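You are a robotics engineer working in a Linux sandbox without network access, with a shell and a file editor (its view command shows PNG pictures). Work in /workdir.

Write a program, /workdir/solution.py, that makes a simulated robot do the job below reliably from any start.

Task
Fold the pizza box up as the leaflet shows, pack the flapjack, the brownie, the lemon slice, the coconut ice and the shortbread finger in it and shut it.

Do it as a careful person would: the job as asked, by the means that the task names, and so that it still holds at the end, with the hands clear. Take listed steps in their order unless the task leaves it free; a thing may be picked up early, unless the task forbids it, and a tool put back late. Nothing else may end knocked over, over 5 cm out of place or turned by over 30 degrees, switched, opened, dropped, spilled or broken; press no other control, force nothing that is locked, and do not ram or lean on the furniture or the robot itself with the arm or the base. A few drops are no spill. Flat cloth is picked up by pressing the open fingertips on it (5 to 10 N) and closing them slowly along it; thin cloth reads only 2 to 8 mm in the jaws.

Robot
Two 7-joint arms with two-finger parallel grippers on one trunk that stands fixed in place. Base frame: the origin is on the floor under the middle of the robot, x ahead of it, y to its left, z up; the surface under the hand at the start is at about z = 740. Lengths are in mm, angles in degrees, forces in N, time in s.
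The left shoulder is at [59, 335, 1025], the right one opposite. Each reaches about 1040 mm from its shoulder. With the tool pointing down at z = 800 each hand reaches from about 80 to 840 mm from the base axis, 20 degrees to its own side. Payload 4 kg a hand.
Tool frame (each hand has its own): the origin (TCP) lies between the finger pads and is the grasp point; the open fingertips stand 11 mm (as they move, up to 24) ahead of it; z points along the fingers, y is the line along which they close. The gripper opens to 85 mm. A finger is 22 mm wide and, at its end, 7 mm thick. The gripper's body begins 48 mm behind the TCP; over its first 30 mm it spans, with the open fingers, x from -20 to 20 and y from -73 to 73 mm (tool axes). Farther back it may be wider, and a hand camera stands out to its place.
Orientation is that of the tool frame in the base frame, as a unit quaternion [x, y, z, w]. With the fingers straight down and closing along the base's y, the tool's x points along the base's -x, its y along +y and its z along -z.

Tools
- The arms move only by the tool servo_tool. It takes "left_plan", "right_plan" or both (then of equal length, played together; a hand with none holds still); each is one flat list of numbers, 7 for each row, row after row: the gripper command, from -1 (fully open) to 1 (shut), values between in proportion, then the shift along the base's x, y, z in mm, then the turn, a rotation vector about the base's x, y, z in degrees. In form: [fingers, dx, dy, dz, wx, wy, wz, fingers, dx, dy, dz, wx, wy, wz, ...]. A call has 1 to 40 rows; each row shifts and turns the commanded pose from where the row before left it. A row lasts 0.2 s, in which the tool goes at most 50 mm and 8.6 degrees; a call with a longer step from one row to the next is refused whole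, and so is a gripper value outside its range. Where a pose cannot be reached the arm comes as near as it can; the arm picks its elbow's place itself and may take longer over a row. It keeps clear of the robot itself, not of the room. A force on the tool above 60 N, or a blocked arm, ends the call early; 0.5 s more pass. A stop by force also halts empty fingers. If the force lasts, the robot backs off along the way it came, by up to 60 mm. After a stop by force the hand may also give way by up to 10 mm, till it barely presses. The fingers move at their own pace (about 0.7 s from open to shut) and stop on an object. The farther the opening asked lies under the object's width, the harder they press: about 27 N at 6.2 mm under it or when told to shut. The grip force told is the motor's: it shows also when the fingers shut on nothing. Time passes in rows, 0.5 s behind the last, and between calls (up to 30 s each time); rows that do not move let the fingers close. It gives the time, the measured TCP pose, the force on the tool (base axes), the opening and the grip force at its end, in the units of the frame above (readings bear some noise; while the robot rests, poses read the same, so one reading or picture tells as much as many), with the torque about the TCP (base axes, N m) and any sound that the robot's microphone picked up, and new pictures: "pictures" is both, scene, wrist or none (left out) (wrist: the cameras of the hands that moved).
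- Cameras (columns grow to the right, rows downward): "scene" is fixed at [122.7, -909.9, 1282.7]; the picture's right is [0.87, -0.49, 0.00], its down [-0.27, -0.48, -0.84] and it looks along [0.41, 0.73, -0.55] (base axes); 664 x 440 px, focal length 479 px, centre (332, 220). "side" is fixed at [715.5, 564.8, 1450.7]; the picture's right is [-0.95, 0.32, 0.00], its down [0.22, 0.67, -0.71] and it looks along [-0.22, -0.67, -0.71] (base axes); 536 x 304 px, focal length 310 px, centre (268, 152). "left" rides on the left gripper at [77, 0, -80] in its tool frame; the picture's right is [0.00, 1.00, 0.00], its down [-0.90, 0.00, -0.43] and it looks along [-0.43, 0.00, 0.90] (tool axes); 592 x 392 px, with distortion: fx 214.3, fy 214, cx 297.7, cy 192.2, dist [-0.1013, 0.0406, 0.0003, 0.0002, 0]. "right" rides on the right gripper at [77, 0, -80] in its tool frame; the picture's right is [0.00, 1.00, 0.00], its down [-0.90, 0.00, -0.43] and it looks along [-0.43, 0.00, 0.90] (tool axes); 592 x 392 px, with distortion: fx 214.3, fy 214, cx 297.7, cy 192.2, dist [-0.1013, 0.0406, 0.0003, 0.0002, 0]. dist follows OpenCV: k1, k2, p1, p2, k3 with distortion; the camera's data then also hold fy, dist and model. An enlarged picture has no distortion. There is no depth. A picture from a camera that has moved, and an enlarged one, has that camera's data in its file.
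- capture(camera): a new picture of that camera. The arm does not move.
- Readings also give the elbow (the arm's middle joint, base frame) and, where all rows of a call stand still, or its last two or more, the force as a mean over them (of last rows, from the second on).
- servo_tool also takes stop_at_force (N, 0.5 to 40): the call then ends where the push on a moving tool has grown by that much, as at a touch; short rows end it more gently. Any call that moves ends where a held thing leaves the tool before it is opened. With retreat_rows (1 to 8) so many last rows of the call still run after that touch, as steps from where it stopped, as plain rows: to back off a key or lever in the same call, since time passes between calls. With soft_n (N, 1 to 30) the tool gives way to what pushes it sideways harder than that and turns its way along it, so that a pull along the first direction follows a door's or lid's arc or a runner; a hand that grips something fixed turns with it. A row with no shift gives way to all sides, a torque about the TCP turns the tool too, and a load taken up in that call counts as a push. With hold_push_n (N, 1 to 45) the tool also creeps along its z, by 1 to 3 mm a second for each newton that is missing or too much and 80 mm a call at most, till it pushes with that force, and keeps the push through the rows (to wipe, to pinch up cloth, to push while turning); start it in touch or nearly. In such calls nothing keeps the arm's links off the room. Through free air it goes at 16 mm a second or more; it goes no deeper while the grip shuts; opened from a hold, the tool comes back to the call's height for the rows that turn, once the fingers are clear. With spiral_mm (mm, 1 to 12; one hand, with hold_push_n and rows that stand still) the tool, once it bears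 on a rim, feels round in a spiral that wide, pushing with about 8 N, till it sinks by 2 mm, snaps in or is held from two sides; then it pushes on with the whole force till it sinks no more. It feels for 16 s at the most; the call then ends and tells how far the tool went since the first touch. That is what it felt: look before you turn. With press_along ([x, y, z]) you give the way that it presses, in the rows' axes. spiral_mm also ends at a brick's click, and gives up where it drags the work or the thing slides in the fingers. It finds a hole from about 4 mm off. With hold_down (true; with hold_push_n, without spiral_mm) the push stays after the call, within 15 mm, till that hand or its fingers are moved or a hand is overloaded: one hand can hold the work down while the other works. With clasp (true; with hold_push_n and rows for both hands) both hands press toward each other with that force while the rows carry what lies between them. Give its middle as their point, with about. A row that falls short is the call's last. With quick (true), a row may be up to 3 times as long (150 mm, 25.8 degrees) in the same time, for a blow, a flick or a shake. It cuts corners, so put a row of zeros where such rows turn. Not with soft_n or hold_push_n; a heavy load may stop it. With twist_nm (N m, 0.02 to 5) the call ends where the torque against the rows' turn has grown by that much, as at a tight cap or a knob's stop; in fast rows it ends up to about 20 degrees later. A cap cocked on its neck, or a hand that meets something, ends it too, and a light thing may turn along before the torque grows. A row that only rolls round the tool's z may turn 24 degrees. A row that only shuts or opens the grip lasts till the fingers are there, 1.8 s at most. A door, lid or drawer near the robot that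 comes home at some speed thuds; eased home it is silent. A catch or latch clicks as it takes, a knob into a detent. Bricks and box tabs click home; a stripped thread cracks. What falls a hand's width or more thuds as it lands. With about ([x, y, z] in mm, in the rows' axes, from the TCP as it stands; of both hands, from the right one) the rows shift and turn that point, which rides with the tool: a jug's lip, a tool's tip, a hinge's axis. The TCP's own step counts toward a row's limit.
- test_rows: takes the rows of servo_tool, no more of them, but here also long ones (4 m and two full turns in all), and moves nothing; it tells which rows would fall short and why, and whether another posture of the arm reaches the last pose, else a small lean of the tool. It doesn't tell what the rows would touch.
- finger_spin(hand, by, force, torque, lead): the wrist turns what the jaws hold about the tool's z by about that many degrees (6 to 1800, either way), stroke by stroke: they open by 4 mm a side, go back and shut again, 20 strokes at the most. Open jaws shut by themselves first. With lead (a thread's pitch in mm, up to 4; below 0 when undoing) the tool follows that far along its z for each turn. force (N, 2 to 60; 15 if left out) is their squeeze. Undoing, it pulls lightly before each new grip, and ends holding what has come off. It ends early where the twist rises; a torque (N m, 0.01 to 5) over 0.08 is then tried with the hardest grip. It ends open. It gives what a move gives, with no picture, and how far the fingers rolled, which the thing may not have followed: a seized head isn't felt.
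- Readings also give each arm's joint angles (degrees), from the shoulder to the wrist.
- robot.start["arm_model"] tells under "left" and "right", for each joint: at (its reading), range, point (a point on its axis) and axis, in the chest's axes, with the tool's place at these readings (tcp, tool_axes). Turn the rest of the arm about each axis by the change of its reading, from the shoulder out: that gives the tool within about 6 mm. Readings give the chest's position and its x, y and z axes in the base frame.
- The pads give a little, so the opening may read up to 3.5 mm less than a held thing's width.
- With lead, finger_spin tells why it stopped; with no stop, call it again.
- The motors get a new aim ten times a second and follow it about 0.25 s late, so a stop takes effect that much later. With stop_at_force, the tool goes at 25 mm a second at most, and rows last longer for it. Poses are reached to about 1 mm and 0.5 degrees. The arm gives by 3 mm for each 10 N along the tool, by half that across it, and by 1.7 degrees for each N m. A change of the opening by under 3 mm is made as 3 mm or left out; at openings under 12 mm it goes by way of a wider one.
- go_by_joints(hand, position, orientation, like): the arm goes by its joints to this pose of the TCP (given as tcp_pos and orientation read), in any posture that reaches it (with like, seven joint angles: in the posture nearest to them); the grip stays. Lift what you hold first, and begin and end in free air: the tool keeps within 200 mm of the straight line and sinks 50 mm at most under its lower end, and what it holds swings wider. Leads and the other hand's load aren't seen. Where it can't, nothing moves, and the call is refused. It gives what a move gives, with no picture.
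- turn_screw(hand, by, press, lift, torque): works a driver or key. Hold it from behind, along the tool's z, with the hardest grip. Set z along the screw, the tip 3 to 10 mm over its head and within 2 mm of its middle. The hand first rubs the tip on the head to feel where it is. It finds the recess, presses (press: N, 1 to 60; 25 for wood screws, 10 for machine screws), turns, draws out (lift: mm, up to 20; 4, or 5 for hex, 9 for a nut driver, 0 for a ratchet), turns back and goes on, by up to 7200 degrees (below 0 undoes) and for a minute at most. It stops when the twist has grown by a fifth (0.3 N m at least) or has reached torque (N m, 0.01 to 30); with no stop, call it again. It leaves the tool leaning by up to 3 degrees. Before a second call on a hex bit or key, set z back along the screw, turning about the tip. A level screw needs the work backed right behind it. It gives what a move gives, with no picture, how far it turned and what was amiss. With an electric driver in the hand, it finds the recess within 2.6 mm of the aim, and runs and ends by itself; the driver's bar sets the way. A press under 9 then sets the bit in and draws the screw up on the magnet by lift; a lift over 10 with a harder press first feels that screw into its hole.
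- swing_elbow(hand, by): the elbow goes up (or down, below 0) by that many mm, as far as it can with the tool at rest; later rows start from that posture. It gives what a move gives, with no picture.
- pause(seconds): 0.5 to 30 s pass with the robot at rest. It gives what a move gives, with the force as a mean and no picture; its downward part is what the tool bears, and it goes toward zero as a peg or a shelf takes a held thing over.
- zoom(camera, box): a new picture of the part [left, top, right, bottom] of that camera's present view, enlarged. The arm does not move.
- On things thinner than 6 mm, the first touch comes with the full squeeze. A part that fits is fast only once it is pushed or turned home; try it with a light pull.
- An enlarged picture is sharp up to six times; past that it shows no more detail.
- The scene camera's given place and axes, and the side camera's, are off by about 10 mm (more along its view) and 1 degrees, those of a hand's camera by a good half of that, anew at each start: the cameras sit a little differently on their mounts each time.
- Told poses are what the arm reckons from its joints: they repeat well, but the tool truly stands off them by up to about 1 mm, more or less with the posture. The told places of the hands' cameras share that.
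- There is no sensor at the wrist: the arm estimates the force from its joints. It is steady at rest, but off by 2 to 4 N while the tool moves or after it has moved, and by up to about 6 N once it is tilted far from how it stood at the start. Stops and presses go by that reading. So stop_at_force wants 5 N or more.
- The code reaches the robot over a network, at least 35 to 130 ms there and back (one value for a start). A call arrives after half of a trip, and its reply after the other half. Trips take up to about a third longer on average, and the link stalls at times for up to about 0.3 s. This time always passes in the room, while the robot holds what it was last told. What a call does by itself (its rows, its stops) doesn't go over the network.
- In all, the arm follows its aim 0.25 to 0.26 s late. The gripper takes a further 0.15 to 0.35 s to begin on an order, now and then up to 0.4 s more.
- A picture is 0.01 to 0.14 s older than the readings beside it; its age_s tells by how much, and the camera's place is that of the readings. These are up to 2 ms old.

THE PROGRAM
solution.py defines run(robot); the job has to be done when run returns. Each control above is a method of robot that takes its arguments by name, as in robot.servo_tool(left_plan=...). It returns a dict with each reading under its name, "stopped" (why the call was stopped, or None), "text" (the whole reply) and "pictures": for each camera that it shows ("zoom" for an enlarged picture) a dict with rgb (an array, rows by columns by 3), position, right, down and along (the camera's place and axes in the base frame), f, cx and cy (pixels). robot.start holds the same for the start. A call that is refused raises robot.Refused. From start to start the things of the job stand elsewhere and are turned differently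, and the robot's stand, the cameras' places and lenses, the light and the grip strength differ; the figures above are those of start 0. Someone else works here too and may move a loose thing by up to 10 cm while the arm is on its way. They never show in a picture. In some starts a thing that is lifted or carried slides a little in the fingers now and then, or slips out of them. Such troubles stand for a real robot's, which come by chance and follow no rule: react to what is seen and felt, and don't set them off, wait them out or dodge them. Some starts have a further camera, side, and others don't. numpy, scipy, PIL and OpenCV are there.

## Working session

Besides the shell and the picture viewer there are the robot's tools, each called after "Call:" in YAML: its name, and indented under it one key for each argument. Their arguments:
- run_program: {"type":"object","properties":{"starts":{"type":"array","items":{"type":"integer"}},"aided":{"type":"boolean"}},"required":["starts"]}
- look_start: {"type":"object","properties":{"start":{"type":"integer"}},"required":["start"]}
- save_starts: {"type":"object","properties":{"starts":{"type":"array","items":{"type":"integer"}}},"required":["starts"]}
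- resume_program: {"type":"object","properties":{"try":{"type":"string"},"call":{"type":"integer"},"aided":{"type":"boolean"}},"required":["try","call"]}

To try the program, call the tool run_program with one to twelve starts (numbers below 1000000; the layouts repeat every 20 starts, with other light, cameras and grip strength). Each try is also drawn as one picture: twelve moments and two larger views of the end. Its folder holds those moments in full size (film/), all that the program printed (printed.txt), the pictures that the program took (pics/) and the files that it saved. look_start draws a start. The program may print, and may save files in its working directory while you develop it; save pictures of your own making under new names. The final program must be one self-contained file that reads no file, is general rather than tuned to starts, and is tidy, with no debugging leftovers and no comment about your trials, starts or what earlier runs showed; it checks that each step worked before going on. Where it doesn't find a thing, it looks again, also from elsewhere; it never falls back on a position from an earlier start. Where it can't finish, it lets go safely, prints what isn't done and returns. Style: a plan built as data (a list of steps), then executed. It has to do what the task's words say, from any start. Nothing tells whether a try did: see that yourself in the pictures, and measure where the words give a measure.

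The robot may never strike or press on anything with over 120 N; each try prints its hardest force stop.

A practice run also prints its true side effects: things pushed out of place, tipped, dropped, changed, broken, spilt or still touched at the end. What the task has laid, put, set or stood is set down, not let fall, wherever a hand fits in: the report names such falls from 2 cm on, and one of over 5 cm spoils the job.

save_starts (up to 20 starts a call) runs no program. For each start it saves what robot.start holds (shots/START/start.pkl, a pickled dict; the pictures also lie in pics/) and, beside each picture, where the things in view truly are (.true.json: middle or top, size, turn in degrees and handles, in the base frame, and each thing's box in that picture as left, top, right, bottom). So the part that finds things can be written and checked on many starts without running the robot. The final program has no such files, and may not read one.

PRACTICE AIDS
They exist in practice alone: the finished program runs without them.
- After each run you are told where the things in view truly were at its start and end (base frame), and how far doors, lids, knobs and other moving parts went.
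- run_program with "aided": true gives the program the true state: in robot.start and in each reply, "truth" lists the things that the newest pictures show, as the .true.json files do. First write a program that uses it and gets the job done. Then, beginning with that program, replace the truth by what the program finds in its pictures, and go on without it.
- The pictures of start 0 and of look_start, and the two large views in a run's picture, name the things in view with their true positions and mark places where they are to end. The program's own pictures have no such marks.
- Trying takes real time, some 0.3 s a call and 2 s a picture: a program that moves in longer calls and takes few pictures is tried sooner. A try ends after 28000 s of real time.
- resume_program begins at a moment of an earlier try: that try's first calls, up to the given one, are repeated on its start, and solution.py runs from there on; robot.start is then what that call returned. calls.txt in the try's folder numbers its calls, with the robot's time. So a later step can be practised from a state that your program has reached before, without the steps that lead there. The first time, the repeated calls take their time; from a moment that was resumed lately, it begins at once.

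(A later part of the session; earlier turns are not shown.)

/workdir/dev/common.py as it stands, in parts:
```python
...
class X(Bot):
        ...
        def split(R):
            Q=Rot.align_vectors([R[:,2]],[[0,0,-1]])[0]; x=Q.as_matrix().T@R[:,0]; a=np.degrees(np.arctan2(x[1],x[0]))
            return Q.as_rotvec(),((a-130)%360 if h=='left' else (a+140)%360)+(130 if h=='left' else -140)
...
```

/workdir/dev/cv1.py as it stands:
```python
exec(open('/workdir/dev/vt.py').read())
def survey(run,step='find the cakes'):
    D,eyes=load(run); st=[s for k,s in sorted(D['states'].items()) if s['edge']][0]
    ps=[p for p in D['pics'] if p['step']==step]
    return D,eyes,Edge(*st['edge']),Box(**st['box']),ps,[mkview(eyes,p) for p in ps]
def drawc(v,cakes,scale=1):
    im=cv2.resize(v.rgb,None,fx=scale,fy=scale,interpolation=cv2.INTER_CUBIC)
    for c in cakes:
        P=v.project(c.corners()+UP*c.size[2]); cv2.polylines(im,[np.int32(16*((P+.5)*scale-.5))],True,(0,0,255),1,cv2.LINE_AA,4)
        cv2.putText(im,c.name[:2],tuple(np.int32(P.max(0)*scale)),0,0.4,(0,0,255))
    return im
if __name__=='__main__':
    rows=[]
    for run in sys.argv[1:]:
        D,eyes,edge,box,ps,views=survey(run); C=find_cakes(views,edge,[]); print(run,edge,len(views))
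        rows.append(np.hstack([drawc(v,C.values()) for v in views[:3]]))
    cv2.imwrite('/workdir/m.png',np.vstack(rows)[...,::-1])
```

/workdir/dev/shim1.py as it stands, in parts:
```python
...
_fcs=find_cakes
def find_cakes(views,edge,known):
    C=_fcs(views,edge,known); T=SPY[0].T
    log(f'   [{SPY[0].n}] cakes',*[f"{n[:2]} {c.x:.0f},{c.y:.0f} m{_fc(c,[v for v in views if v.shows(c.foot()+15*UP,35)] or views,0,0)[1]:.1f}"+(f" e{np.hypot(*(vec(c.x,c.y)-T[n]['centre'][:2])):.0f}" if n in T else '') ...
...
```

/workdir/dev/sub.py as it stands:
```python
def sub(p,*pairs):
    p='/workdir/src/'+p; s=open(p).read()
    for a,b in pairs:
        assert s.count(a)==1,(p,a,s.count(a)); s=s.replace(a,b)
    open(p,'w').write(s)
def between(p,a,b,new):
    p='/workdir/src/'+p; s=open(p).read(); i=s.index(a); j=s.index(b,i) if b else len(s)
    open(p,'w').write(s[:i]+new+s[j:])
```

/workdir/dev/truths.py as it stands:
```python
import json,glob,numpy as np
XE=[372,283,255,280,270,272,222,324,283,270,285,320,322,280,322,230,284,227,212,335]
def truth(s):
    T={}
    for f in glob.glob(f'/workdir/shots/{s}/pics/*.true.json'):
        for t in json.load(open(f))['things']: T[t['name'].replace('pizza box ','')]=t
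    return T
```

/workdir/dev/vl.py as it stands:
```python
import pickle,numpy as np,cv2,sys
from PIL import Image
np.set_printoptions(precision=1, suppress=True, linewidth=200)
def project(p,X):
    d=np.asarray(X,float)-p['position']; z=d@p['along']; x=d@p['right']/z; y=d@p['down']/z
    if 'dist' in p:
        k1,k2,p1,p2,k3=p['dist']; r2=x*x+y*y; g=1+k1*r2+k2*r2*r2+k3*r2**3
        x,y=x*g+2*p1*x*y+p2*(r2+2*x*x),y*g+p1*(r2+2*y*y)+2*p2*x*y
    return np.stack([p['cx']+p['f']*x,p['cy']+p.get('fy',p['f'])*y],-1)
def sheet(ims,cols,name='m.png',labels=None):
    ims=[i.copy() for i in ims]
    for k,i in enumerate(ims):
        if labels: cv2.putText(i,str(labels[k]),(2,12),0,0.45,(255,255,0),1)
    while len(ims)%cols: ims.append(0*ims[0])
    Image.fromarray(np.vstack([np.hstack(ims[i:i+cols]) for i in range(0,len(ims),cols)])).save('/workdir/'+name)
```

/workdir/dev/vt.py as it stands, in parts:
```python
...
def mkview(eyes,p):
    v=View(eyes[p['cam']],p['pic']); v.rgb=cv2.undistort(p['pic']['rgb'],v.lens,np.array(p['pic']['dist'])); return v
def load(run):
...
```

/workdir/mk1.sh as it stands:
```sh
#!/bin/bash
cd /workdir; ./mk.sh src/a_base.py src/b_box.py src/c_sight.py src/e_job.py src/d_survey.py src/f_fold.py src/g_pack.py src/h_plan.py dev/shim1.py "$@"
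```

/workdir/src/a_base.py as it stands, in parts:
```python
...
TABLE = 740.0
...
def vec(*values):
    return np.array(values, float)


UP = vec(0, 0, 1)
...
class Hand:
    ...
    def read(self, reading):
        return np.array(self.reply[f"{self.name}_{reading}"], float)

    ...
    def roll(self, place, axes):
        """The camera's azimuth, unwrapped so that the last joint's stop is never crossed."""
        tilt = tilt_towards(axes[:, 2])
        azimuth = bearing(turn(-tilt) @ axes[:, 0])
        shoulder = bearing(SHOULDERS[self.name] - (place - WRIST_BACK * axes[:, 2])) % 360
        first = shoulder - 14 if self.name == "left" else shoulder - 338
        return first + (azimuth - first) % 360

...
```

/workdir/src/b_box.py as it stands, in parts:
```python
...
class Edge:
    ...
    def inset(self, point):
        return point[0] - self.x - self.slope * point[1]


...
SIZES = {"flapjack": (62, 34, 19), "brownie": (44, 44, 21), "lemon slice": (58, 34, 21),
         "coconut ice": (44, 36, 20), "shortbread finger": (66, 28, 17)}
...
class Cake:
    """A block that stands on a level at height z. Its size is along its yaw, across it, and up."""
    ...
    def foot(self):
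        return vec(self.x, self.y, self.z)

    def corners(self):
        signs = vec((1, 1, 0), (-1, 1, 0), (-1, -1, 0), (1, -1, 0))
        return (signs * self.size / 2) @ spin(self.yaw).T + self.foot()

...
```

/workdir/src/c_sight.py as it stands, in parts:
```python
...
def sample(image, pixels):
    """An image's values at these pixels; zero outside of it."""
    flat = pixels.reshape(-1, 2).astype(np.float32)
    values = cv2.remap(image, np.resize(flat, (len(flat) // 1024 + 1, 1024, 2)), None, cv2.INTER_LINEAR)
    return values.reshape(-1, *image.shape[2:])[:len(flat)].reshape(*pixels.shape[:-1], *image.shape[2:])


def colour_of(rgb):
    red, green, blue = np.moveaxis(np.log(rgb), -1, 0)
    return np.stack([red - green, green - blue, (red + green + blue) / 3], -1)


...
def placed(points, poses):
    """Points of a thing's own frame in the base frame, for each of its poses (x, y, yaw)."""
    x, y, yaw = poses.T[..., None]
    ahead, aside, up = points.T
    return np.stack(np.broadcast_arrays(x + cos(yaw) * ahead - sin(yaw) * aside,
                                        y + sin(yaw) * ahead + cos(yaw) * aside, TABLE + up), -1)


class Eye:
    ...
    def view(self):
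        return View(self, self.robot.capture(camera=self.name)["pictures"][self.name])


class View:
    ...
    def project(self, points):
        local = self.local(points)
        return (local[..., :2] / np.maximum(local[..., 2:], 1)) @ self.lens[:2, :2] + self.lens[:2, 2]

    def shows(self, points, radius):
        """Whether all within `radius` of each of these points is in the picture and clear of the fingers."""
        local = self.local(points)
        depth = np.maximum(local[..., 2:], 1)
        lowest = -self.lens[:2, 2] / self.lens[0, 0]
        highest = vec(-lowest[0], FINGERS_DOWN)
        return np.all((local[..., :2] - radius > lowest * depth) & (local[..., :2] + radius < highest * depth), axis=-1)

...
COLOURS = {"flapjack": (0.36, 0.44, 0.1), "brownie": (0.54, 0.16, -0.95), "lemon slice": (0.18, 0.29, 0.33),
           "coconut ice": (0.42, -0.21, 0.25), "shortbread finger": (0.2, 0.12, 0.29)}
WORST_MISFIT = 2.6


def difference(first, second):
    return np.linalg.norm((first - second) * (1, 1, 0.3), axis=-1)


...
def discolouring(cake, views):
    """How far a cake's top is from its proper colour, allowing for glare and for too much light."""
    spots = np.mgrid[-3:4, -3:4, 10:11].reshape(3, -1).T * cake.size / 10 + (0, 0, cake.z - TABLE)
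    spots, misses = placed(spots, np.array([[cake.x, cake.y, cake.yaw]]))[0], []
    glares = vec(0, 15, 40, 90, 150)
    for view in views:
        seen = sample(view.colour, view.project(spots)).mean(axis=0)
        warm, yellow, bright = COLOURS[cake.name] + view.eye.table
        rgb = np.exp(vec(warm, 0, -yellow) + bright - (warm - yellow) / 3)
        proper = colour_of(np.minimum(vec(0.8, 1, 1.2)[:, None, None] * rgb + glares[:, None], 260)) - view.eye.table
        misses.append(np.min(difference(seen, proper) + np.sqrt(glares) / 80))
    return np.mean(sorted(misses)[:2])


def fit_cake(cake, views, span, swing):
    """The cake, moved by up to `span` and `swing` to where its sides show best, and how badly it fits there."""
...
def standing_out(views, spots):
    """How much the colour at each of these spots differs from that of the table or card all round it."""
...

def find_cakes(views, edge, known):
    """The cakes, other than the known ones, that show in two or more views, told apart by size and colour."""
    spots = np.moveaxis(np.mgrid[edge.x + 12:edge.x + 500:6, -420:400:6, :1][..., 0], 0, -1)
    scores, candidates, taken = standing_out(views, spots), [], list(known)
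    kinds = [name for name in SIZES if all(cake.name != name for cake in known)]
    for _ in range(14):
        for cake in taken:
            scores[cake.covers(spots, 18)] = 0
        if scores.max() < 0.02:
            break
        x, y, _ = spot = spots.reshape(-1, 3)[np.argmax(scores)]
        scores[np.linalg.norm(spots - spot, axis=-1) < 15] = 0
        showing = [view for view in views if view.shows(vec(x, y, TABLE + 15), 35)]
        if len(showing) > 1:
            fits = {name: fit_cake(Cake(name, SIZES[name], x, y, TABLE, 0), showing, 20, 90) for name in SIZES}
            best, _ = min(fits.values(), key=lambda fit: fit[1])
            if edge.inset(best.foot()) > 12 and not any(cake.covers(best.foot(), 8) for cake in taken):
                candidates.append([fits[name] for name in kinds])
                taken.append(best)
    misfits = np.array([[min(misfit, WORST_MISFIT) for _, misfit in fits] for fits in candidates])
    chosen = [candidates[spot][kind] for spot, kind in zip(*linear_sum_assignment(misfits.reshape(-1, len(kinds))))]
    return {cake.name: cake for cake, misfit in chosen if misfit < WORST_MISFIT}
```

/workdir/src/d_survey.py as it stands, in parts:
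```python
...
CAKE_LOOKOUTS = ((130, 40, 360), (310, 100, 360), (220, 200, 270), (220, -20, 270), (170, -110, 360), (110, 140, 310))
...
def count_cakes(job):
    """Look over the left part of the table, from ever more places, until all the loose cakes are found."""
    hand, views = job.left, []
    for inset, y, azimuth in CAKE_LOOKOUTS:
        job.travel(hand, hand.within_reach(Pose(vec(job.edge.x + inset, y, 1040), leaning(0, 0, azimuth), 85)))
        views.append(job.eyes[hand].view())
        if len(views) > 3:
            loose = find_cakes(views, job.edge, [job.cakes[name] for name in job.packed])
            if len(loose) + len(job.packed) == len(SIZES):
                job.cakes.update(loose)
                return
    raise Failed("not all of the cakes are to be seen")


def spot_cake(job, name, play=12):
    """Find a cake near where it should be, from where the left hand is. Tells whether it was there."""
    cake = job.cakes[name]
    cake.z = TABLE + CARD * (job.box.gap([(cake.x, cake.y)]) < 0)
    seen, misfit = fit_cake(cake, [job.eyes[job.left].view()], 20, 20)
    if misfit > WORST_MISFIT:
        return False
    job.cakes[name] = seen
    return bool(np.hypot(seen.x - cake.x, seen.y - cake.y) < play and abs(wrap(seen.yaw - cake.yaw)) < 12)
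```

```bash
cd /workdir && cat > dev/cv5.py <<'E'
exec(open('/workdir/dev/cv1.py').read().split("if __name__")[0])
import glob,json
from truths import truth
RUNS=[r.split('/')[-2] for r in sorted(glob.glob('/workdir/runs/0[4-9]*/data.pkl'))+sorted(glob.glob('/workdir/runs/1*/data.pkl'))]
def surveys():
    for run in RUNS:
        try: D,eyes,edge,box,ps,views=survey(run)
        except Exception as e: continue
        if len(views)<2: continue
        s=int(run.split('start')[1]); T=truth(s%20)
        C={n:Cake(n,SIZES[n],*T[n]['centre'][:2],TABLE,T[n]['yaw']) for n in SIZES if n in T}
        yield run,edge,views,C
def seen_colour(cake,view):
    spots = np.mgrid[-3:4, -3:4, 10:11].reshape(3, -1).T * cake.size / 10 + (0, 0, cake.z - TABLE)
    spots = placed(spots, np.array([[cake.x, cake.y, cake.yaw]]))[0]
    return sample(view.colour, view.project(spots)).mean(axis=0)
def rgb_of(c):
    w,y,b=c; return np.exp(vec(w,0,-y)+b-(w-y)/3)-6
if __name__=='__main__':
    for run,edge,views,C in surveys():
        out=[]
        for n,c in C.items():
            vs=[v for v in views if v.shows(c.foot()+15*UP,35)]
            if not vs: continue
            f,m=fit_cake(c,vs,6,6); d=discolouring(f,vs)
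            out.append(f"{n[:2]} {m-4*d:.1f}+{4*d:.1f} "+','.join(f'{x:.0f}' for x in rgb_of(np.median([seen_colour(f,v) for v in vs],0)+vs[0].eye.table)))
        print(run[:3]+'/'+run[9:],','.join(f'{x:.0f}' for x in rgb_of(views[0].eye.table)),'|',' | '.join(out))
E
python dev/cv5.py
```

```text
042/0 146,169,151 | fl 1.0+0.4 214,177,112 | br 1.6+0.8 131,117,113 | le 1.3+0.2 234,227,159 | co 1.2+0.1 231,179,196 | sh 1.4+0.2 220,204,154
042/18 166,197,184 | fl 1.2+0.6 249,225,161 | br 1.1+0.4 122,91,79 | le 1.6+0.1 254,255,219 | co 1.7+0.1 254,249,254 | sh 1.7+0.1 255,255,226
043/0 146,169,151 | fl 1.0+0.4 214,177,112 | br 1.6+0.8 131,117,113 | le 1.3+0.2 233,227,159 | co 1.2+0.1 231,179,196 | sh 1.4+0.2 219,204,154
043/18 166,197,184 | fl 1.2+0.6 250,226,162 | br 1.0+0.4 123,91,79 | le 1.6+0.1 255,255,219 | co 1.7+0.2 254,247,254 | sh 1.7+0.1 255,255,231
060/1 148,176,149 | fl 0.9+0.1 215,176,93 | br 0.8+0.2 82,53,35 | le 1.0+0.3 234,226,124 | co 1.1+0.1 249,214,220 | sh 1.5+0.1 234,223,163
060/2 129,157,147 | fl 0.9+0.0 221,184,109 | br 0.8+0.2 83,55,40 | le 1.1+0.3 254,250,160 | co 0.9+0.2 240,182,214 | sh 1.5+0.1 247,242,198
060/3 138,155,135 | fl 1.1+0.5 230,188,126 | br 1.3+0.5 110,86,77 | le 1.4+0.3 254,250,188 | co 1.2+0.1 249,186,201 | sh 1.4+0.2 245,221,164
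060/4 127,144,124 | fl 0.9+0.2 208,164,85 | br 0.8+0.1 78,49,35 | le 1.1+0.3 235,222,131 | co 1.3+0.1 232,175,188 | sh 1.6+0.1 227,211,163
067/10 155,169,139 | fl 1.2+0.4 253,212,122 | br 1.0+0.2 118,74,53 | le 1.5+0.2 254,254,171 | co 1.5+0.4 255,255,255 | sh 1.8+0.4 254,254,231
067/5 124,149,128 | fl 1.2+0.4 207,184,121 | br 1.0+0.2 86,61,46 | le 1.5+0.3 222,228,162 | co 1.4+0.4 216,190,200 | sh 1.6+0.2 211,212,167
067/6 146,153,129 | fl 1.1+0.3 241,185,109 | br 1.3+0.5 117,81,67 | le 1.4+0.2 254,243,164 | sh 1.5+0.6 248,237,219
067/7 150,167,146 | fl 1.2+0.5 247,203,134 | br 1.4+0.7 130,106,97 | le 1.1+0.3 254,240,144 | co 1.3+0.1 252,205,219 | sh 1.5+0.1 248,228,172
067/8 134,153,134 | fl 1.1+0.3 226,189,123 | br 1.5+0.6 134,111,103 | le 1.5+0.1 253,248,174 | co 1.2+0.1 250,193,210 | sh 1.6+0.4 255,252,224
067/9 132,171,167 | fl 1.3+0.6 219,208,164 | br 1.1+0.4 101,87,85 | le 1.4+0.2 243,254,210 | co 1.4+0.3 241,225,254 | sh 1.5+0.3 244,255,245
074/13 120,144,129 | fl 0.9+0.1 199,163,96 | br 1.2+0.5 94,75,70 | le 1.2+0.2 229,224,150 | co 1.4+0.3 232,196,216 | sh 1.6+0.2 236,231,193
074/15 138,164,149 | fl 1.0+0.2 252,230,135 | br 1.3+0.6 145,127,121 | le 1.5+0.2 254,254,204 | co 1.4+0.4 253,234,251 | sh 1.7+0.3 255,255,232
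074/17 168,189,160 | fl 1.2+0.4 252,222,133 | br 0.9+0.3 115,75,53 | le 1.7+0.1 255,255,195 | co 1.3+0.2 251,203,214 | sh 1.9+0.1 255,255,227
074/26 138,153,129 | fl 0.9+0.2 223,172,87 | br 1.3+0.5 112,90,79 | le 1.2+0.2 247,232,137 | co 1.1+0.3 243,190,197 | sh 1.4+0.2 237,210,150
074/28 187,216,200 | fl 1.3+0.4 252,227,151 | br 0.9+0.2 122,77,57 | le 1.9+0.2 255,255,240 | co 1.8+0.1 254,246,254 | sh 1.8+0.1 252,251,234
076/14 118,143,132 | fl 0.9+0.1 183,151,86 | br 1.1+0.4 76,56,48 | le 1.0+0.5 200,195,117 | co 1.1+0.1 211,161,185 | sh 1.4+0.2 198,188,147
076/19 128,141,118 | fl 0.9+0.2 199,150,75 | br 1.1+0.4 96,66,54 | le 1.1+0.4 223,201,109 | co 1.1+0.0 213,153,160 | sh 1.5+0.1 228,205,152
076/20 160,170,138 | fl 1.1+0.5 232,183,107 | br 1.5+0.7 137,111,96 | le 1.4+0.4 248,234,154 | co 1.1+0.1 240,172,174 | sh 1.6+0.1 242,211,145
076/31 146,156,130 | fl 1.1+0.1 236,177,93 | br 1.0+0.2 96,56,37 | le 1.2+0.5 249,220,120 | co 1.1+0.1 250,173,181 | sh 1.6+0.1 253,224,162
076/36 141,161,135 | fl 0.8+0.2 196,155,78 | br 0.9+0.3 97,66,49 | le 1.5+0.1 223,222,155 | co 1.2+0.2 221,181,190 | sh 1.7+0.3 224,221,176
076/46 146,168,144 | fl 1.1+0.4 218,186,120 | br 1.3+0.6 119,98,88 | le 1.5+0.1 241,242,181 | co 1.3+0.3 239,207,215 | sh 1.6+0.1 235,224,172
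078/21 95,112,92 | fl 1.0+0.1 172,141,71 | br 0.8+0.2 66,40,25 | le 1.2+0.3 179,175,100 | co 1.0+0.1 177,132,138 | sh 1.6+0.1 185,177,127
078/22 129,151,135 | fl 1.2+0.5 226,192,134 | br 1.2+0.5 105,87,81 | le 1.1+0.3 240,231,147 | co 1.0+0.2 233,169,189 | sh 1.6+0.1 241,230,186
078/23 159,174,152 | fl 1.1+0.1 229,181,103 | br 0.9+0.3 91,53,36 | le 1.4+0.2 254,239,162 | co 1.1+0.1 237,171,185 | sh 1.6+0.1 244,222,169
078/24 141,167,146 | fl 1.2+0.5 235,203,138 | br 1.4+0.7 121,105,97 | le 1.3+0.2 251,248,162 | co 1.3+0.2 246,213,227 | sh 1.7+0.1 240,237,193
078/25 172,184,154 | fl 1.6+0.9 252,220,162 | br 1.6+0.6 170,140,127 | le 2.0+0.3 255,251,220 | co 1.7+0.2 254,232,232 | sh 2.0+0.0 254,251,214
078/40 138,160,140 | fl 1.0+0.1 206,165,94 | br 1.5+0.8 127,112,108 | le 1.2+0.1 236,225,152 | co 1.0+0.1 223,163,179 | sh 1.5+0.2 217,198,148
```

```bash
cd /workdir && cat > dev/cv6.py <<'E'
exec(open('/workdir/dev/cv5.py').read().rsplit("\nif __name__",1)[0])
_fc=fit_cake; ALL=[]
def fit_cake(c,v,a,b):
    r=_fc(c,v,a,b); ALL.append(r); return r
for run,edge,views,C in surveys():
    if len(views)<4: continue
    for k in range(4,len(views)+1):
        ALL.clear(); F=find_cakes(views[:k],edge,[]); false=[]; margins=[]
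        for i in range(0,len(ALL),5):
            G=ALL[i:i+5]; b=min(G,key=lambda f:f[1]); d,n=min((np.hypot(b[0].x-c.x,b[0].y-c.y),n) for n,c in C.items())
            if d>25 and edge.inset(b[0].foot())>12: false.append(f'{b[0].name[:2]}{b[1]:.1f}@{b[0].x:.0f},{b[0].y:.0f}' if b[1]<3.6 else '')
            if d<6: margins.append(min(f[1] for f in G if f[0].name!=n)-next(f[1] for f in G if f[0].name==n))
        errs=[np.hypot(F[n].x-c.x,F[n].y-c.y) if n in F else 999 for n,c in C.items()]
        print(run,k,'err',np.round(max(errs)),'margin',np.round(min(margins),2),'false',len(false),*[f for f in false if f])
E
python dev/cv6.py
```

```text
074_start13 4 err 3.0 margin 0.37 false 7 sh3.0@287,-124 sh3.0@288,-43 sh2.8@681,-82 sh2.8@548,-269 sh2.8@378,31 sh3.0@505,30 sh2.9@288,-183
074_start15 4 err 2.0 margin 0.26 false 4 sh2.6@688,-127 sh2.4@692,-195 sh2.7@475,-325 sh2.7@502,-68
074_start17 4 err 2.0 margin -0.1 false 6 le2.9@244,-81 sh2.8@232,-128 sh2.8@284,-43 le3.1@509,-2 le3.0@507,-331 sh2.8@317,-10
074_start26 4 err 2.0 margin 0.27 false 6 sh2.8@614,-53 sh3.0@245,37 sh2.8@358,32 sh2.7@423,10 sh3.2@254,40
074_start28 4 err 1.0 margin -0.01 false 5 co2.4@739,-94 sh2.9@491,15 le2.6@734,-181 sh2.9@450,10 sh3.0@297,-11
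076_start14 4 err 2.0 margin 0.14 false 6 sh2.9@595,-330 sh2.8@695,-88 sh2.8@540,18 sh3.1@695,-118 sh2.8@497,-0 sh2.8@683,-47
076_start19 4 err 2.0 margin 0.19 false 4 br2.9@803,-37 sh3.0@490,-410 sh2.8@671,-158 sh2.8@495,-35
076_start20 4 err 2.0 margin 0.24 false 7 sh2.8@809,-94 sh2.9@542,-74 sh2.7@811,-165 sh2.9@585,-66 sh2.9@712,-155 sh3.2@461,-165 sh3.1@614,-70
076_start31 4 err 3.0 margin -0.28 false 7 sh2.8@739,-170 sh2.9@751,8 le3.5@336,-120 sh2.9@714,-121 sh2.9@521,-341 sh2.9@657,-118 sh3.0@503,32
076_start36 4 err 2.0 margin 0.48 false 7 sh2.9@705,-30 sh3.0@307,-134 sh2.8@528,-144 le2.2@652,-97 sh2.8@340,-122 sh2.8@494,-111 sh2.7@720,-168
076_start46 4 err 2.0 margin 0.12 false 6 sh2.8@614,-52 sh2.7@367,26 sh2.8@243,39 sh2.9@510,-244 sh3.6@298,48 sh3.1@255,40
078_start21 4 err 1.0 margin 0.56 false 8 sh2.9@700,-164 sh2.8@382,-69 sh2.8@595,-121 le3.3@433,-50 sh3.5@309,-140 sh2.8@573,-83 sh3.1@557,-74
078_start22 4 err 2.0 margin 0.11 false 9 sh2.9@310,-13 sh2.8@678,-26 sh3.0@285,-120 sh2.8@513,-305 sh2.8@436,31 sh2.7@576,-52 sh3.2@291,-88 sh2.9@301,-24 sh2.7@701,-164
078_start23 4 err 2.0 margin 0.27 false 8 sh2.7@748,-44 sh2.9@461,-67 sh3.0@671,-120 sh3.3@423,-168 sh2.9@498,-44 sh3.0@650,-81 sh3.4@549,-44 sh3.0@446,-90
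078_start24 4 err 2.0 margin 0.1 false 7 sh2.8@508,-178 sh2.9@383,-184 sh2.8@548,-190 sh3.3@455,-180 co3.0@744,-193 sh3.6@510,-231 sh2.6@432,35
078_start25 4 err 999 margin -0.49 false 5 sh2.7@409,-60 sh2.9@600,-153 sh2.9@447,-43 le3.0@312,-160 sh3.3@336,-98
078_start25 5 err 3.0 margin -0.42 false 6 sh2.9@289,-176 sh2.9@493,-396 sh2.9@600,-153 sh2.7@402,-62 sh2.9@448,-43 sh3.0@290,-208
078_start40 4 err 2.0 margin 0.18 false 6 sh2.9@807,-97 sh2.8@543,-73 sh2.8@807,-160 sh3.4@744,-182 sh2.9@585,-66 sh3.2@464,-167
```

```bash
cd /workdir && cat > dev/cv7.py <<'E'
exec(open('/workdir/dev/cv5.py').read().rsplit("\nif __name__",1)[0])
_fc=fit_cake; ALL=[]
def fit_cake(c,v,a,b):
    r=_fc(c,v,a,b); ALL.append((*r,c,v)); return r
def ring(c,views):
    out=[]
    for v in views:
        hull=cv2.convexHull(v.project(np.vstack([replace(c,size=(c.size[0]+16,c.size[1]+16,0)).corners()+UP*h for h in (0,c.size[2])])).astype(np.float32))[:,0]
        P=np.vstack([a+(b-a)*np.linspace(0,1,8,endpoint=False)[:,None] for a,b in zip(hull,np.roll(hull,-1,0))])
        out.append((sample(v.table,P).mean(),sample(np.maximum(v.card,0),P).mean()))
    return np.mean(out,0)
for run,edge,views,C in surveys():
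    if len(views)<4: continue
    views=views[:4]
    spots = np.moveaxis(np.mgrid[edge.x + 12:edge.x + 500:6, -420:400:6, :1][..., 0], 0, -1); S=standing_out(views,spots)
    ALL.clear(); F=find_cakes(views,edge,[]); false=[]; real=[]
    for i in range(0,len(ALL),5):
        G=ALL[i:i+5]; b=min(G,key=lambda f:f[1]); d,n=min((np.hypot(b[0].x-c.x,b[0].y-c.y),n) for n,c in C.items())
        s=S.ravel()[np.argmin(np.linalg.norm(spots.reshape(-1,3)[:,:2]-(b[2].x,b[2].y),axis=1))]; r=ring(b[0],b[3])
        if d>25 and edge.inset(b[0].foot())>12: false.append((s,f'{b[1]:.1f}/{s:.2f}/{r[0]:.1f}+{r[1]:.1f}',b[1]))
        if d<6: real.append((s,f'{n[:2]}{b[1]:.1f}/{s:.2f}/{r[0]:.1f}'))
    print(run[9:],*[f[1] for f in sorted(real)[:3]],'| false',*[f[1] for f in sorted(false)[::-1][:2]],'best',min(false,key=lambda f:f[2])[1])
E
python dev/cv7.py
```

```text
13 sh1.8/0.20/1.0 co1.8/0.24/1.0 le1.4/0.25/1.0 | false 3.0/0.13/0.3+0.3 3.0/0.12/0.4+0.3 best 2.8/0.08/0.4+0.6
15 sh1.9/0.17/1.0 le1.6/0.22/1.0 co1.8/0.24/1.0 | false 2.6/0.13/0.7+0.2 2.4/0.08/0.4+0.1 best 2.4/0.08/0.4+0.1
17 sh1.9/0.13/1.0 le1.9/0.17/1.0 co1.4/0.25/1.0 | false 2.9/0.12/0.5+0.2 2.8/0.11/0.3+0.2 best 2.8/0.11/0.3+0.2
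26 le1.4/0.07/1.0 sh1.6/0.22/1.0 br1.8/0.24/1.0 | false 2.8/0.11/0.7+0.2 3.0/0.08/0.3+0.3 best 2.7/0.07/0.5+0.5
28 sh1.9/0.15/1.0 le2.1/0.15/1.0 co1.9/0.19/1.0 | false 2.4/0.11/0.6+0.1 2.9/0.07/0.3+0.7 best 2.4/0.11/0.6+0.1
14 sh1.6/0.23/1.0 le1.5/0.25/1.0 fl1.0/0.25/1.0 | false 2.9/0.08/0.3+0.6 2.8/0.07/0.4+0.6 best 2.8/0.06/0.4+0.6
19 fl1.3/0.08/1.0 sh1.6/0.22/1.0 co1.2/0.25/1.0 | false 2.9/0.13/0.5+0.2 3.0/0.09/0.1+0.8 best 2.8/0.07/0.4+0.6
20 sh1.7/0.22/1.0 le1.8/0.24/1.0 br2.2/0.24/1.0 | false 2.8/0.12/0.7+0.2 2.9/0.07/0.6+0.4 best 2.7/0.07/0.4+0.1
31 sh1.9/0.08/1.0 sh1.8/0.23/1.0 le1.4/0.25/1.0 | false 2.8/0.13/0.1+0.3 2.9/0.12/0.6+0.2 best 2.8/0.13/0.1+0.3
36 le1.7/0.07/1.0 sh2.0/0.16/1.0 le1.6/0.22/1.0 | false 2.9/0.09/0.6+0.2 3.0/0.07/0.3+0.4 best 2.2/0.06/0.8+0.1
46 le1.6/0.06/1.0 sh1.6/0.19/1.0 le1.6/0.22/1.0 | false 2.8/0.10/0.7+0.2 2.7/0.09/0.5+0.4 best 2.7/0.09/0.5+0.4
21 sh1.6/0.23/1.0 le1.5/0.25/1.0 co1.2/0.25/1.0 | false 2.9/0.12/0.6+0.1 2.8/0.08/0.5+0.5 best 2.8/0.07/0.4+0.5
22 fl1.7/0.21/0.8 sh1.6/0.22/1.0 br1.7/0.25/1.0 | false 2.9/0.13/0.3+0.5 2.8/0.11/0.6+0.2 best 2.7/0.07/0.2+0.1
23 sh1.7/0.06/1.0 sh1.7/0.22/1.0 le1.6/0.24/1.0 | false 2.7/0.09/0.6+0.1 2.9/0.07/0.4+0.6 best 2.7/0.09/0.6+0.1
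24 sh1.8/0.04/1.0 sh1.8/0.18/1.0 br2.2/0.24/1.0 | false 2.8/0.07/0.4+0.5 2.9/0.07/0.5+0.4 best 2.6/0.04/0.6+0.2
25 fl2.2/0.07/0.8 sh2.1/0.10/1.0 le2.3/0.16/1.0 | false 2.7/0.07/0.5+0.5 2.9/0.07/0.4+0.5 best 2.7/0.07/0.5+0.5
40 sh1.6/0.23/1.0 br2.3/0.24/1.0 le1.4/0.25/1.0 | false 2.9/0.13/0.7+0.2 2.8/0.07/0.5+0.5 best 2.8/0.07/0.5+0.5
```

```bash
cd /workdir && cat > dev/cv8.py <<'E'
"""collect colour samples of real and false candidates, survey + spot"""
exec(open('/workdir/dev/cv5.py').read().rsplit("\nif __name__",1)[0])
_fc=fit_cake; ALL=[]; OUT=[]
def fit_cake(c,v,a,b):
    r=_fc(c,v,a,b); ALL.append((*r,c,v)); return r
def rec(run,kind,true,G):
    OUT.append(dict(run=run,kind=kind,true=true,fits={f[0].name:(f[1]-4*discolouring(f[0],f[3]),[(seen_colour(f[0],v),v.eye.table) for v in f[3]]) for f in G}))
for run,edge,views,C in surveys():
    if len(views)<4: continue
    ALL.clear(); find_cakes(views[:4],edge,[]); done=set()
    for i in range(0,len(ALL),5):
        G=ALL[i:i+5]; b=min(G,key=lambda f:f[1]); d,n=min((np.hypot(b[0].x-c.x,b[0].y-c.y),n) for n,c in C.items())
        if d>25 and edge.inset(b[0].foot())>12: rec(run,'survey',None,G)
        if d<8 and n not in done: rec(run,'survey',n,G); done.add(n)
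    D,eyes=load(run); S=sorted(D['states'].items())
    for (k,s),(k2,s2) in zip(S,S[1:]):
        if not s['step'].startswith('pack'): continue
        n=s['step'][9:]; ps=[p for p in D['pics'] if k<p['n']<=k2 and p['cam']=='left']
        for p,c,kind in ((ps[0],s['cakes'][n],'spot'),(ps[-1],s2['cakes'][n],'box')):
            v=mkview(eyes,p); ALL.clear(); c=Cake(**c)
            for m in SIZES: fit_cake(replace(c,name=m,size=SIZES[m]),[v],20,20)
            rec(run,kind,n,ALL[:5])
            # an empty spot beside it
            for d in ((70,0),(0,70),(-70,0),(0,-70)):
                e=replace(c,x=c.x+d[0],y=c.y+d[1])
                if v.shows(e.foot(),30) and all(np.hypot(o['x']-e.x,o['y']-e.y)>62 for o in (s if kind=='spot' else s2)['cakes'].values()):
                    ALL.clear(); fit_cake(e,[v],20,20); rec(run,kind,None,ALL[:1])
pickle.dump(OUT,open('/workdir/keep/cakes.pkl','wb')); print(len(OUT))
E
time python dev/cv8.py
cat > dev/cv9.py <<'E'
exec(open('/workdir/dev/vt.py').read())
O=pickle.load(open('/workdir/keep/cakes.pkl','rb'))
def disc(name,samples,glares,div,gains,COL=COLOURS):
    m=[]
    for seen,table in samples:
        w,y,b=COL[name]+table; rgb=np.exp(vec(w,0,-y)+b-(w-y)/3)
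        proper=colour_of(np.minimum(gains[:,None,None]*rgb+glares[:,None],260))-table
        m.append(np.min(difference(seen,proper)+np.sqrt(glares)/div))
    return np.mean(sorted(m)[:2])
def report(*a,w=4):
    for kind in ('survey','spot','box'):
        line=[]
        for n in SIZES:
            M=lambda o,n:o['fits'][n][0]+w*disc(n,o['fits'][n][1],*a)
            real=sorted(M(o,n) for o in O if o['kind']==kind and o['true']==n); false=sorted(M(o,n) for o in O if o['kind']==kind and o['true'] is None and n in o['fits'])
            oth=min(M(o,n) for o in O if o['kind']==kind and o['true'] not in (None,n))
            line.append(f"{n[:2]} {np.median(real):.1f},{real[-2]:.1f},{real[-1]:.1f} F{false[0] if false else 9:.1f} O{oth:.1f}")
        print(f'{kind:7}',' | '.join(line))
if __name__=='__main__':
    for a in ((vec(0,15,40,90,150),80,vec(.8,1,1.2)),(vec(0,10,25,45,70,100,140),80,vec(.8,1,1.2)),(vec(0,10,25,45,70,100,140),160,vec(.8,.9,1,1.1,1.2))):
        print(a); report(*a)
E
python dev/cv9.py
```

```text
563
(array([  0.,  15.,  40.,  90., 150.]), 80, array([0.8, 1. , 1.2]))
survey  fl 1.2,1.7,2.5 F2.8 O1.4 | br 1.7,2.2,2.3 F2.9 O2.5 | le 1.6,2.1,2.3 F2.2 O1.4 | co 1.3,1.9,1.9 F2.4 O2.2 | sh 1.7,2.0,2.1 F2.4 O1.9
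spot    fl 0.9,1.4,1.5 F3.0 O1.2 | br 1.3,1.7,1.9 F3.4 O2.4 | le 1.3,1.9,2.1 F3.5 O1.4 | co 0.9,1.2,1.7 F2.5 O2.3 | sh 1.5,2.0,2.1 F2.8 O2.1
box     fl 1.5,1.6,1.7 F3.1 O1.2 | br 2.1,2.4,2.4 F2.6 O2.2 | le 1.5,1.6,1.6 F3.1 O1.7 | co 0.9,1.1,1.2 F3.3 O1.9 | sh 1.3,1.4,1.4 F9.0 O1.9
(array([  0.,  10.,  25.,  45.,  70., 100., 140.]), 80, array([0.8, 1. , 1.2]))
survey  fl 1.2,1.7,2.5 F2.8 O1.4 | br 1.7,2.1,2.3 F2.9 O2.4 | le 1.6,2.1,2.3 F2.2 O1.4 | co 1.3,1.9,1.9 F2.4 O2.2 | sh 1.7,2.0,2.1 F2.4 O1.9
spot    fl 0.9,1.4,1.5 F3.1 O1.3 | br 1.4,1.7,1.9 F3.4 O2.4 | le 1.3,1.9,2.1 F3.5 O1.4 | co 0.9,1.2,1.7 F2.5 O2.3 | sh 1.5,2.0,2.1 F2.8 O2.1
box     fl 1.5,1.6,1.7 F3.1 O1.2 | br 2.1,2.4,2.4 F2.6 O2.2 | le 1.5,1.6,1.6 F3.1 O1.7 | co 0.9,1.1,1.2 F3.3 O1.9 | sh 1.3,1.4,1.4 F9.0 O1.9
(array([  0.,  10.,  25.,  45.,  70., 100., 140.]), 160, array([0.8, 0.9, 1. , 1.1, 1.2]))
survey  fl 1.2,1.5,2.2 F2.6 O1.3 | br 1.5,1.9,2.0 F2.6 O2.2 | le 1.5,1.9,2.2 F2.2 O1.4 | co 1.2,1.8,1.9 F2.4 O2.2 | sh 1.7,1.9,2.1 F2.3 O1.9
spot    fl 0.9,1.3,1.4 F2.8 O1.2 | br 1.3,1.7,1.9 F3.3 O2.1 | le 1.3,1.8,2.0 F3.5 O1.4 | co 0.9,1.2,1.6 F2.5 O2.3 | sh 1.5,1.7,2.1 F2.8 O2.0
box     fl 1.5,1.6,1.7 F3.0 O1.2 | br 2.1,2.4,2.4 F2.5 O2.0 | le 1.5,1.6,1.6 F3.1 O1.6 | co 0.9,1.0,1.0 F3.1 O1.9 | sh 1.3,1.4,1.4 F9.0 O1.7
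real	2m31.635s
user	2m17.341s
sys	0m9.781s
```

```bash
cd /workdir && cat > /tmp/v1.py <<'E'
exec(open('/workdir/dev/cv1.py').read().split("if __name__")[0])
rows=[]
for run,n,x,y in (('076_start36','lemon slice',652,-97),('074_start28','coconut ice',739,-94),('074_start15','shortbread finger',692,-195)):
    D,eyes,edge,box,ps,views=survey(run); vs=[v for v in views if v.shows(vec(x,y,755),35)]
    c,m=fit_cake(Cake(n,SIZES[n],x,y,TABLE,0),vs,6,90); r=[]
    for v in views[:4]:
        im=np.pad(drawc(v,[c],2),((150,150),(150,150),(0,0))); u,w=np.clip(v.project(c.foot())*2,0,(1183,783)).astype(int)+150
        r.append(im[w-110:w+110,u-130:u+130]//(1 if v in vs else 2))
    rows.append(np.hstack(r)); print(m,len(vs))
cv2.imwrite('/workdir/m.png',np.vstack(rows)[...,::-1])
E
python /tmp/v1.py
```

```text
2.209275794257159 2
2.3956577800757106 1
2.6519184023706046 1
```

View /workdir/m.png

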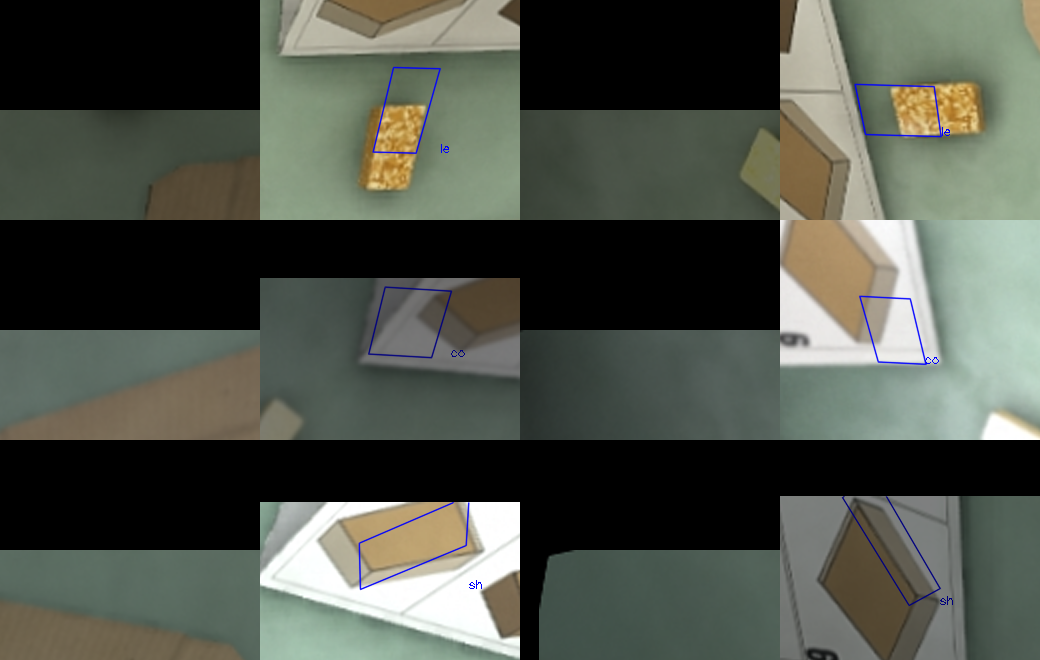

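```bash
cd /workdir && cat > /tmp/e.py <<'E'
import sys; sys.path.insert(0,'/workdir/dev')
from sub import sub
sub('c_sight.py',('''    glares = vec(0, 15, 40, 90, 150)
''','''    glares = vec(0, 10, 25, 45, 70, 100, 140)
'''),('np.sqrt(glares) / 80','np.sqrt(glares) / 120'),
('''WORST_MISFIT = 2.6
''','''SURE_MISFIT, WORST_MISFIT = 2.6, 3.0
'''),
('def find_cakes(views, edge, known):','def find_cakes(views, edge, known, limit):'),
('min(misfit, WORST_MISFIT) for','min(misfit, WORST_MISFIT + 0.5) for'),
('if misfit < WORST_MISFIT}','if misfit < limit}'))
sub('d_survey.py',('''            loose = find_cakes(views, job.edge, [job.cakes[name] for name in job.packed])
''','''            limit = SURE_MISFIT if len(views) < len(CAKE_LOOKOUTS) else WORST_MISFIT
            loose = find_cakes(views, job.edge, [job.cakes[name] for name in job.packed], limit)
'''),('if misfit > WORST_MISFIT:','if misfit > SURE_MISFIT:'))
sub('../dev/shim1.py',('''def find_cakes(views,edge,known):
    C=_fcs(views,edge,known)''','''def find_cakes(views,edge,known,limit):
    C=_fcs(views,edge,known,limit)'''))
E
python /tmp/e.py; sed -i 's/find_cakes(views\[:k\],edge,\[\])/find_cakes(views[:k],edge,[],2.6)/' dev/cv6.py; python dev/cv6.py | cut -c1-45; for r in 061 062 063 064 065 066; do echo "-- $r"; sed -n '/^def experiment/,$p' runs/${r}_start1/solution.py | grep -v "^ *log" | cut -c1-170 | head -16; done
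```

```text
074_start13 4 err 3.0 margin 0.23 false 7 sh3
074_start15 4 err 2.0 margin 0.28 false 4 co2
074_start17 4 err 2.0 margin -0.05 false 6 le
074_start26 4 err 2.0 margin 0.04 false 6 sh2
074_start28 4 err 1.0 margin 0.03 false 5 co2
076_start14 4 err 2.0 margin 0.14 false 6 sh2
076_start19 4 err 2.0 margin 0.08 false 4 br2
076_start20 4 err 2.0 margin 0.13 false 7 sh2
076_start31 4 err 3.0 margin -0.33 false 7 sh
076_start36 4 err 2.0 margin 0.36 false 7 sh2
076_start46 4 err 2.0 margin 0.18 false 6 sh2
078_start21 4 err 1.0 margin 0.55 false 8 sh2
078_start22 4 err 2.0 margin 0.1 false 9 sh2.
078_start23 4 err 2.0 margin 0.22 false 8 sh2
078_start24 4 err 2.0 margin 0.09 false 7 sh2
078_start25 4 err 2.0 margin -0.31 false 5 sh
078_start25 5 err 3.0 margin -0.25 false 6 sh
078_start40 4 err 2.0 margin 0.32 false 6 le2
-- 061
def experiment(job):
    h=job.left
    def rd(tag,w):
        n0=SPY[0].n; h.grip(w,rows=3); extra=SPY[0].n-n0-1
        fs=[];ws=[]
        for _ in range(3):
            fs.append(float(h.read('grasp_force'))); ws.append(float(h.read('width'))); h.move(Pose())
        return f"{tag}:{np.mean(ws)-W:.1f}/{np.mean(fs):.1f}"+'!'*extra
    for name,lean in (('shortbread finger',15),('flapjack',20),('brownie',20)):
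        _,W=reach_cake(job,name,lean,False)
        SPY[0].step='x'
        def gentle():
            h.grip(W+1.5); o=[rd('a',W-1.5),rd('b',W-4.5)]; h.grip(W+14); return o
        def direct():
            o=[rd('D',W-4.5)]; h.grip(W+14); return o
        h.move(Pose(h.place+80*UP))
-- 062
def experiment(job):
    h=job.left; R=job.robot; rng=np.random.default_rng(1)
    def cmd(w,dz): return R.servo_tool(left_plan=[1-2*w/85,0,0,dz,0,0,0])
    def series(w,n=7):
        r=cmd(w,0.3); t0=r['time_s']; o=[f"{r['left_width']-W:.1f}/{r['left_grasp_force']}"+'!'*bool(r['stopped'])]
        for _ in range(n):
            r=R.r.capture(camera='scene'); o.append(f"{r['time_s']-t0:.1f}:{r['left_width']-W:.1f}/{r['left_grasp_force']}")
        return ' '.join(o)
    for name,lean in (('shortbread finger',15),('lemon slice',10)):
        _,W=reach_cake(job,name,lean,False)
        SPY[0].step='x'; log(name)
        for start in (14,14,14,30,30,3,3):
            R.servo_tool(left_plan=[1-2*(W+start)/85,0,0,-0.3,0,0,0]); R.pause(seconds=1)
        R.servo_tool(left_plan=[1-2*(W+14)/85,0,0,0,0,0,0]); h.width=W+14
        h.move(Pose(h.place+80*UP))
-- 063
def experiment(job):
    h=job.left; R=job.robot; rng=np.random.default_rng(1)
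    def cmd(w,dz): return R.servo_tool(left_plan=[1-2*w/85,0,0,dz,0,0,0])
    def fmt(r): return f"{r['left_width']-W:.1f}/{r['left_grasp_force']}"+'!'*bool(r['stopped'])
    def series(w):
        t0=SPY[0].t; r=cmd(w,0.3); o=[f"{r['time_s']-t0:.2f}",fmt(r)]
        for _ in range(3): o.append(fmt(R.pause(seconds=0.5)))
        return ' '.join(o)
    for name,lean in (('shortbread finger',15),('lemon slice',10)):
        _,W=reach_cake(job,name,lean,False)
        SPY[0].step='x'; log(name)
        for start in (14,14,14,20,25,30,30,35,40,45,3,3):
            R.servo_tool(left_plan=[1-2*(W+start)/85,0,0,-0.3,0,0,0]); R.pause(seconds=1)
        R.servo_tool(left_plan=[1-2*(W+14)/85,0,0,0,0,0,0]); h.width=W+14
        h.move(Pose(h.place+80*UP))
-- 064
def experiment(job):
    h=job.left; R=job.robot; SPY[0].step='x'
    def cmd(w,dz,n=1): return R.servo_tool(left_plan=[1-2*w/85,0,0,dz/n,0,0,0]*n)
    def fmt(r): return f"{r['left_width']-29.5:.1f}"+(f"/{r['left_grasp_force']}" if r['left_grasp_force']>0.4 else '')+'!'*bool(r['stopped'])
    for tag,dz,n in (('still',0,1),('move1',6,1),('move3',9,3)):
        o=[]
        for k in range(30):
            cmd(50,-dz); R.pause(seconds=0.7)
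            t0=SPY[0].t; r=cmd(29.5,dz,n); r2=R.pause(seconds=0.5)
            o.append(f"{r['time_s']-t0:.1f}:{fmt(r)},{fmt(r2)}")
-- 065
def experiment(job):
    h=job.left; R=job.robot
    def cmd(w): return R.servo_tool(left_plan=[1-2*w/85,0,0,0,0,0,0])
    def trial(stages):
        for s in stages:
            t0=SPY[0].t; r=cmd(W+s); dt=r['time_s']-t0
        rs=[r,R.pause(seconds=0.5),R.pause(seconds=0.5)]
        cmd(W+14)
        return f"{np.mean([x['left_width'] for x in rs[1:]])-W:.1f}/{np.mean([x['left_grasp_force'] for x in rs[1:]]):.1f}"+'!'*bool(r['stopped'])+(f"({dt:.1f}s,{r['left_
    for name,lean in (('shortbread finger',15),('lemon slice',10),('flapjack',20),('brownie',20),('coconut ice',10)):
        _,W=reach_cake(job,name,lean,False)
        SPY[0].step='x'; log(name,W)
        for stages in ((1.5,-2),(-2,),(0.5,-3),(-3,)):
        h.move(Pose(h.place+80*UP))
-- 066
def experiment(job):
    h=job.left; R=job.robot
    def rel(name):
        R.capture(camera='left'); t=SPY[0].new.get(name)
        if not t: return 'unseen'
        return f"{h.axes.T@(vec(*t['centre'])-h.read('tcp_pos'))} t{t['tilt']} f{h.read('grasp_force')}"
    for name,lean in (('shortbread finger',15),('lemon slice',10),('flapjack',20),('brownie',20),('coconut ice',10)):
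        az,W=reach_cake(job,name,lean,False)
        SPY[0].step='x'
        for give in (1.6,2.3,3):
            h.grip(W-give); f=np.mean([h.move(Pose())['left_grasp_force'] for _ in range(4)])
            if f>0.4: break
            h.grip(W+14)
        home=Pose(h.place.copy(),h.axes.copy(),h.width); up=home.shifted(60*UP)
        for k in range(2):
            far=Pose(vec(430,-120,up.place[2]+20),spin(-70)@h.axes,h.width)
```

```bash
cd /workdir && sed -n '/^raise the back/,/^fold the right/p' runs/078_start22/log.txt | cut -c1-140; sed -n '299,313p' runs/078_start22/calls.txt | tr '\n' ';'; echo; grep -h " gap " runs/07[468]*/log.txt | awk '{print $3,$5,$6}' | sort -n | head -12 | tr '\n' ';'; for r in runs/07[468]*; do awk '!/^ /{s=$0} / gap /{if($3<125) print FILENAME,s,$1,$3,$5,$6}' $r/log.txt; done | cut -c6-100 | head -20
```

```text
raise the back wall @293 j3 -8 -40
   [299] box 318,-313/179.4 d=[ 0. -1. -0.] q=189/0.99  BW=27
fold the left wing @299 j3 -8 -41
   [305] gap 94 links (6, 6) j3 -19.8 -41.3
   [306] gap 140 links (6, 6) j3 -21.3 -41.3
   [309] gap 139 links (5, 6) j3 -18.9 -41.3
   [311] CLOSE look False d=[0. 0. 0.] q=182/0.66
   [312] gap 139 links (5, 6) j3 -18.3 -41.3
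   [313] gap 142 links (5, 6) j3 -19.3 -41.3
   [315] box 319,-316/179.4 d=[ 1. -4. -0.] q=197/0.99  B=22
   [318] gap 116 links (6, 6) j3 -20.2 -44.3
   [319] gap 115 links (6, 6) j3 -20.2 -44.3
   [322] box 319,-316/179.2 d=[ 0. -0. -0.] q=196/1.00  LW=56
fold the right wing @322 j3 -19 -37
299 524.6 s capture;300 526.0 s servo_tool;301 527.5 s servo_tool;302 531.3 s servo_tool;303 531.4 s capture;304 531.6 s capture;305 535.4 s servo_tool;306 536.5 s servo_tool;307 536.6 s capture;308 536.8 s capture;309 538.3 s servo_tool;310 538.4 s capture;311 538.6 s capture;312 543.5 s servo_tool;313 545.4 s servo_tool;
94 (6, 6);107 (6, 6);107 (6, 6);108 (6, 6);108 (6, 6);108 (6, 6);109 (6, 6);109 (6, 6);109 (6, 6);110 (6, 6);110 (6, 6);110 (6, 6);074_start13/log.txt fold the left wing @243 j3 -8 -38 [249] 107 (6, 6)
074_start13/log.txt fold the left wing @243 j3 -8 -38 [260] 117 (6, 6)
074_start13/log.txt fold the left wing @243 j3 -8 -38 [261] 117 (6, 6)
074_start15/log.txt fold the left wing @245 j3 -4 -42 [251] 107 (6, 6)
074_start15/log.txt fold the left wing @245 j3 -4 -42 [261] 117 (6, 6)
074_start15/log.txt fold the left wing @245 j3 -4 -42 [262] 117 (6, 6)
074_start17/log.txt fold the left wing @235 j3 -3 -42 [241] 108 (6, 6)
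074_start17/log.txt fold the left wing @235 j3 -3 -42 [252] 116 (6, 6)
074_start17/log.txt fold the left wing @235 j3 -3 -42 [253] 117 (6, 6)
074_start28/log.txt fold the left wing @233 j3 -8 -35 [239] 111 (6, 6)
074_start28/log.txt fold the left wing @233 j3 -8 -35 [250] 115 (6, 6)
074_start28/log.txt fold the left wing @233 j3 -8 -35 [251] 115 (6, 6)
076_start14/log.txt fold the left wing @295 j3 -11 -31 [301] 111 (6, 6)
076_start14/log.txt fold the left wing @295 j3 -11 -31 [315] 115 (6, 6)
076_start14/log.txt fold the left wing @295 j3 -11 -31 [316] 114 (6, 6)
076_start19/log.txt fold the left wing @281 j3 -13 -35 [287] 110 (6, 6)
076_start19/log.txt fold the left wing @281 j3 -13 -35 [302] 122 (6, 6)
076_start19/log.txt fold the left wing @281 j3 -13 -35 [303] 120 (6, 6)
076_start31/log.txt fold the left wing @298 j3 -13 -34 [304] 109 (6, 6)
076_start31/log.txt fold the left wing @298 j3 -13 -34 [318] 116 (6, 6)
```

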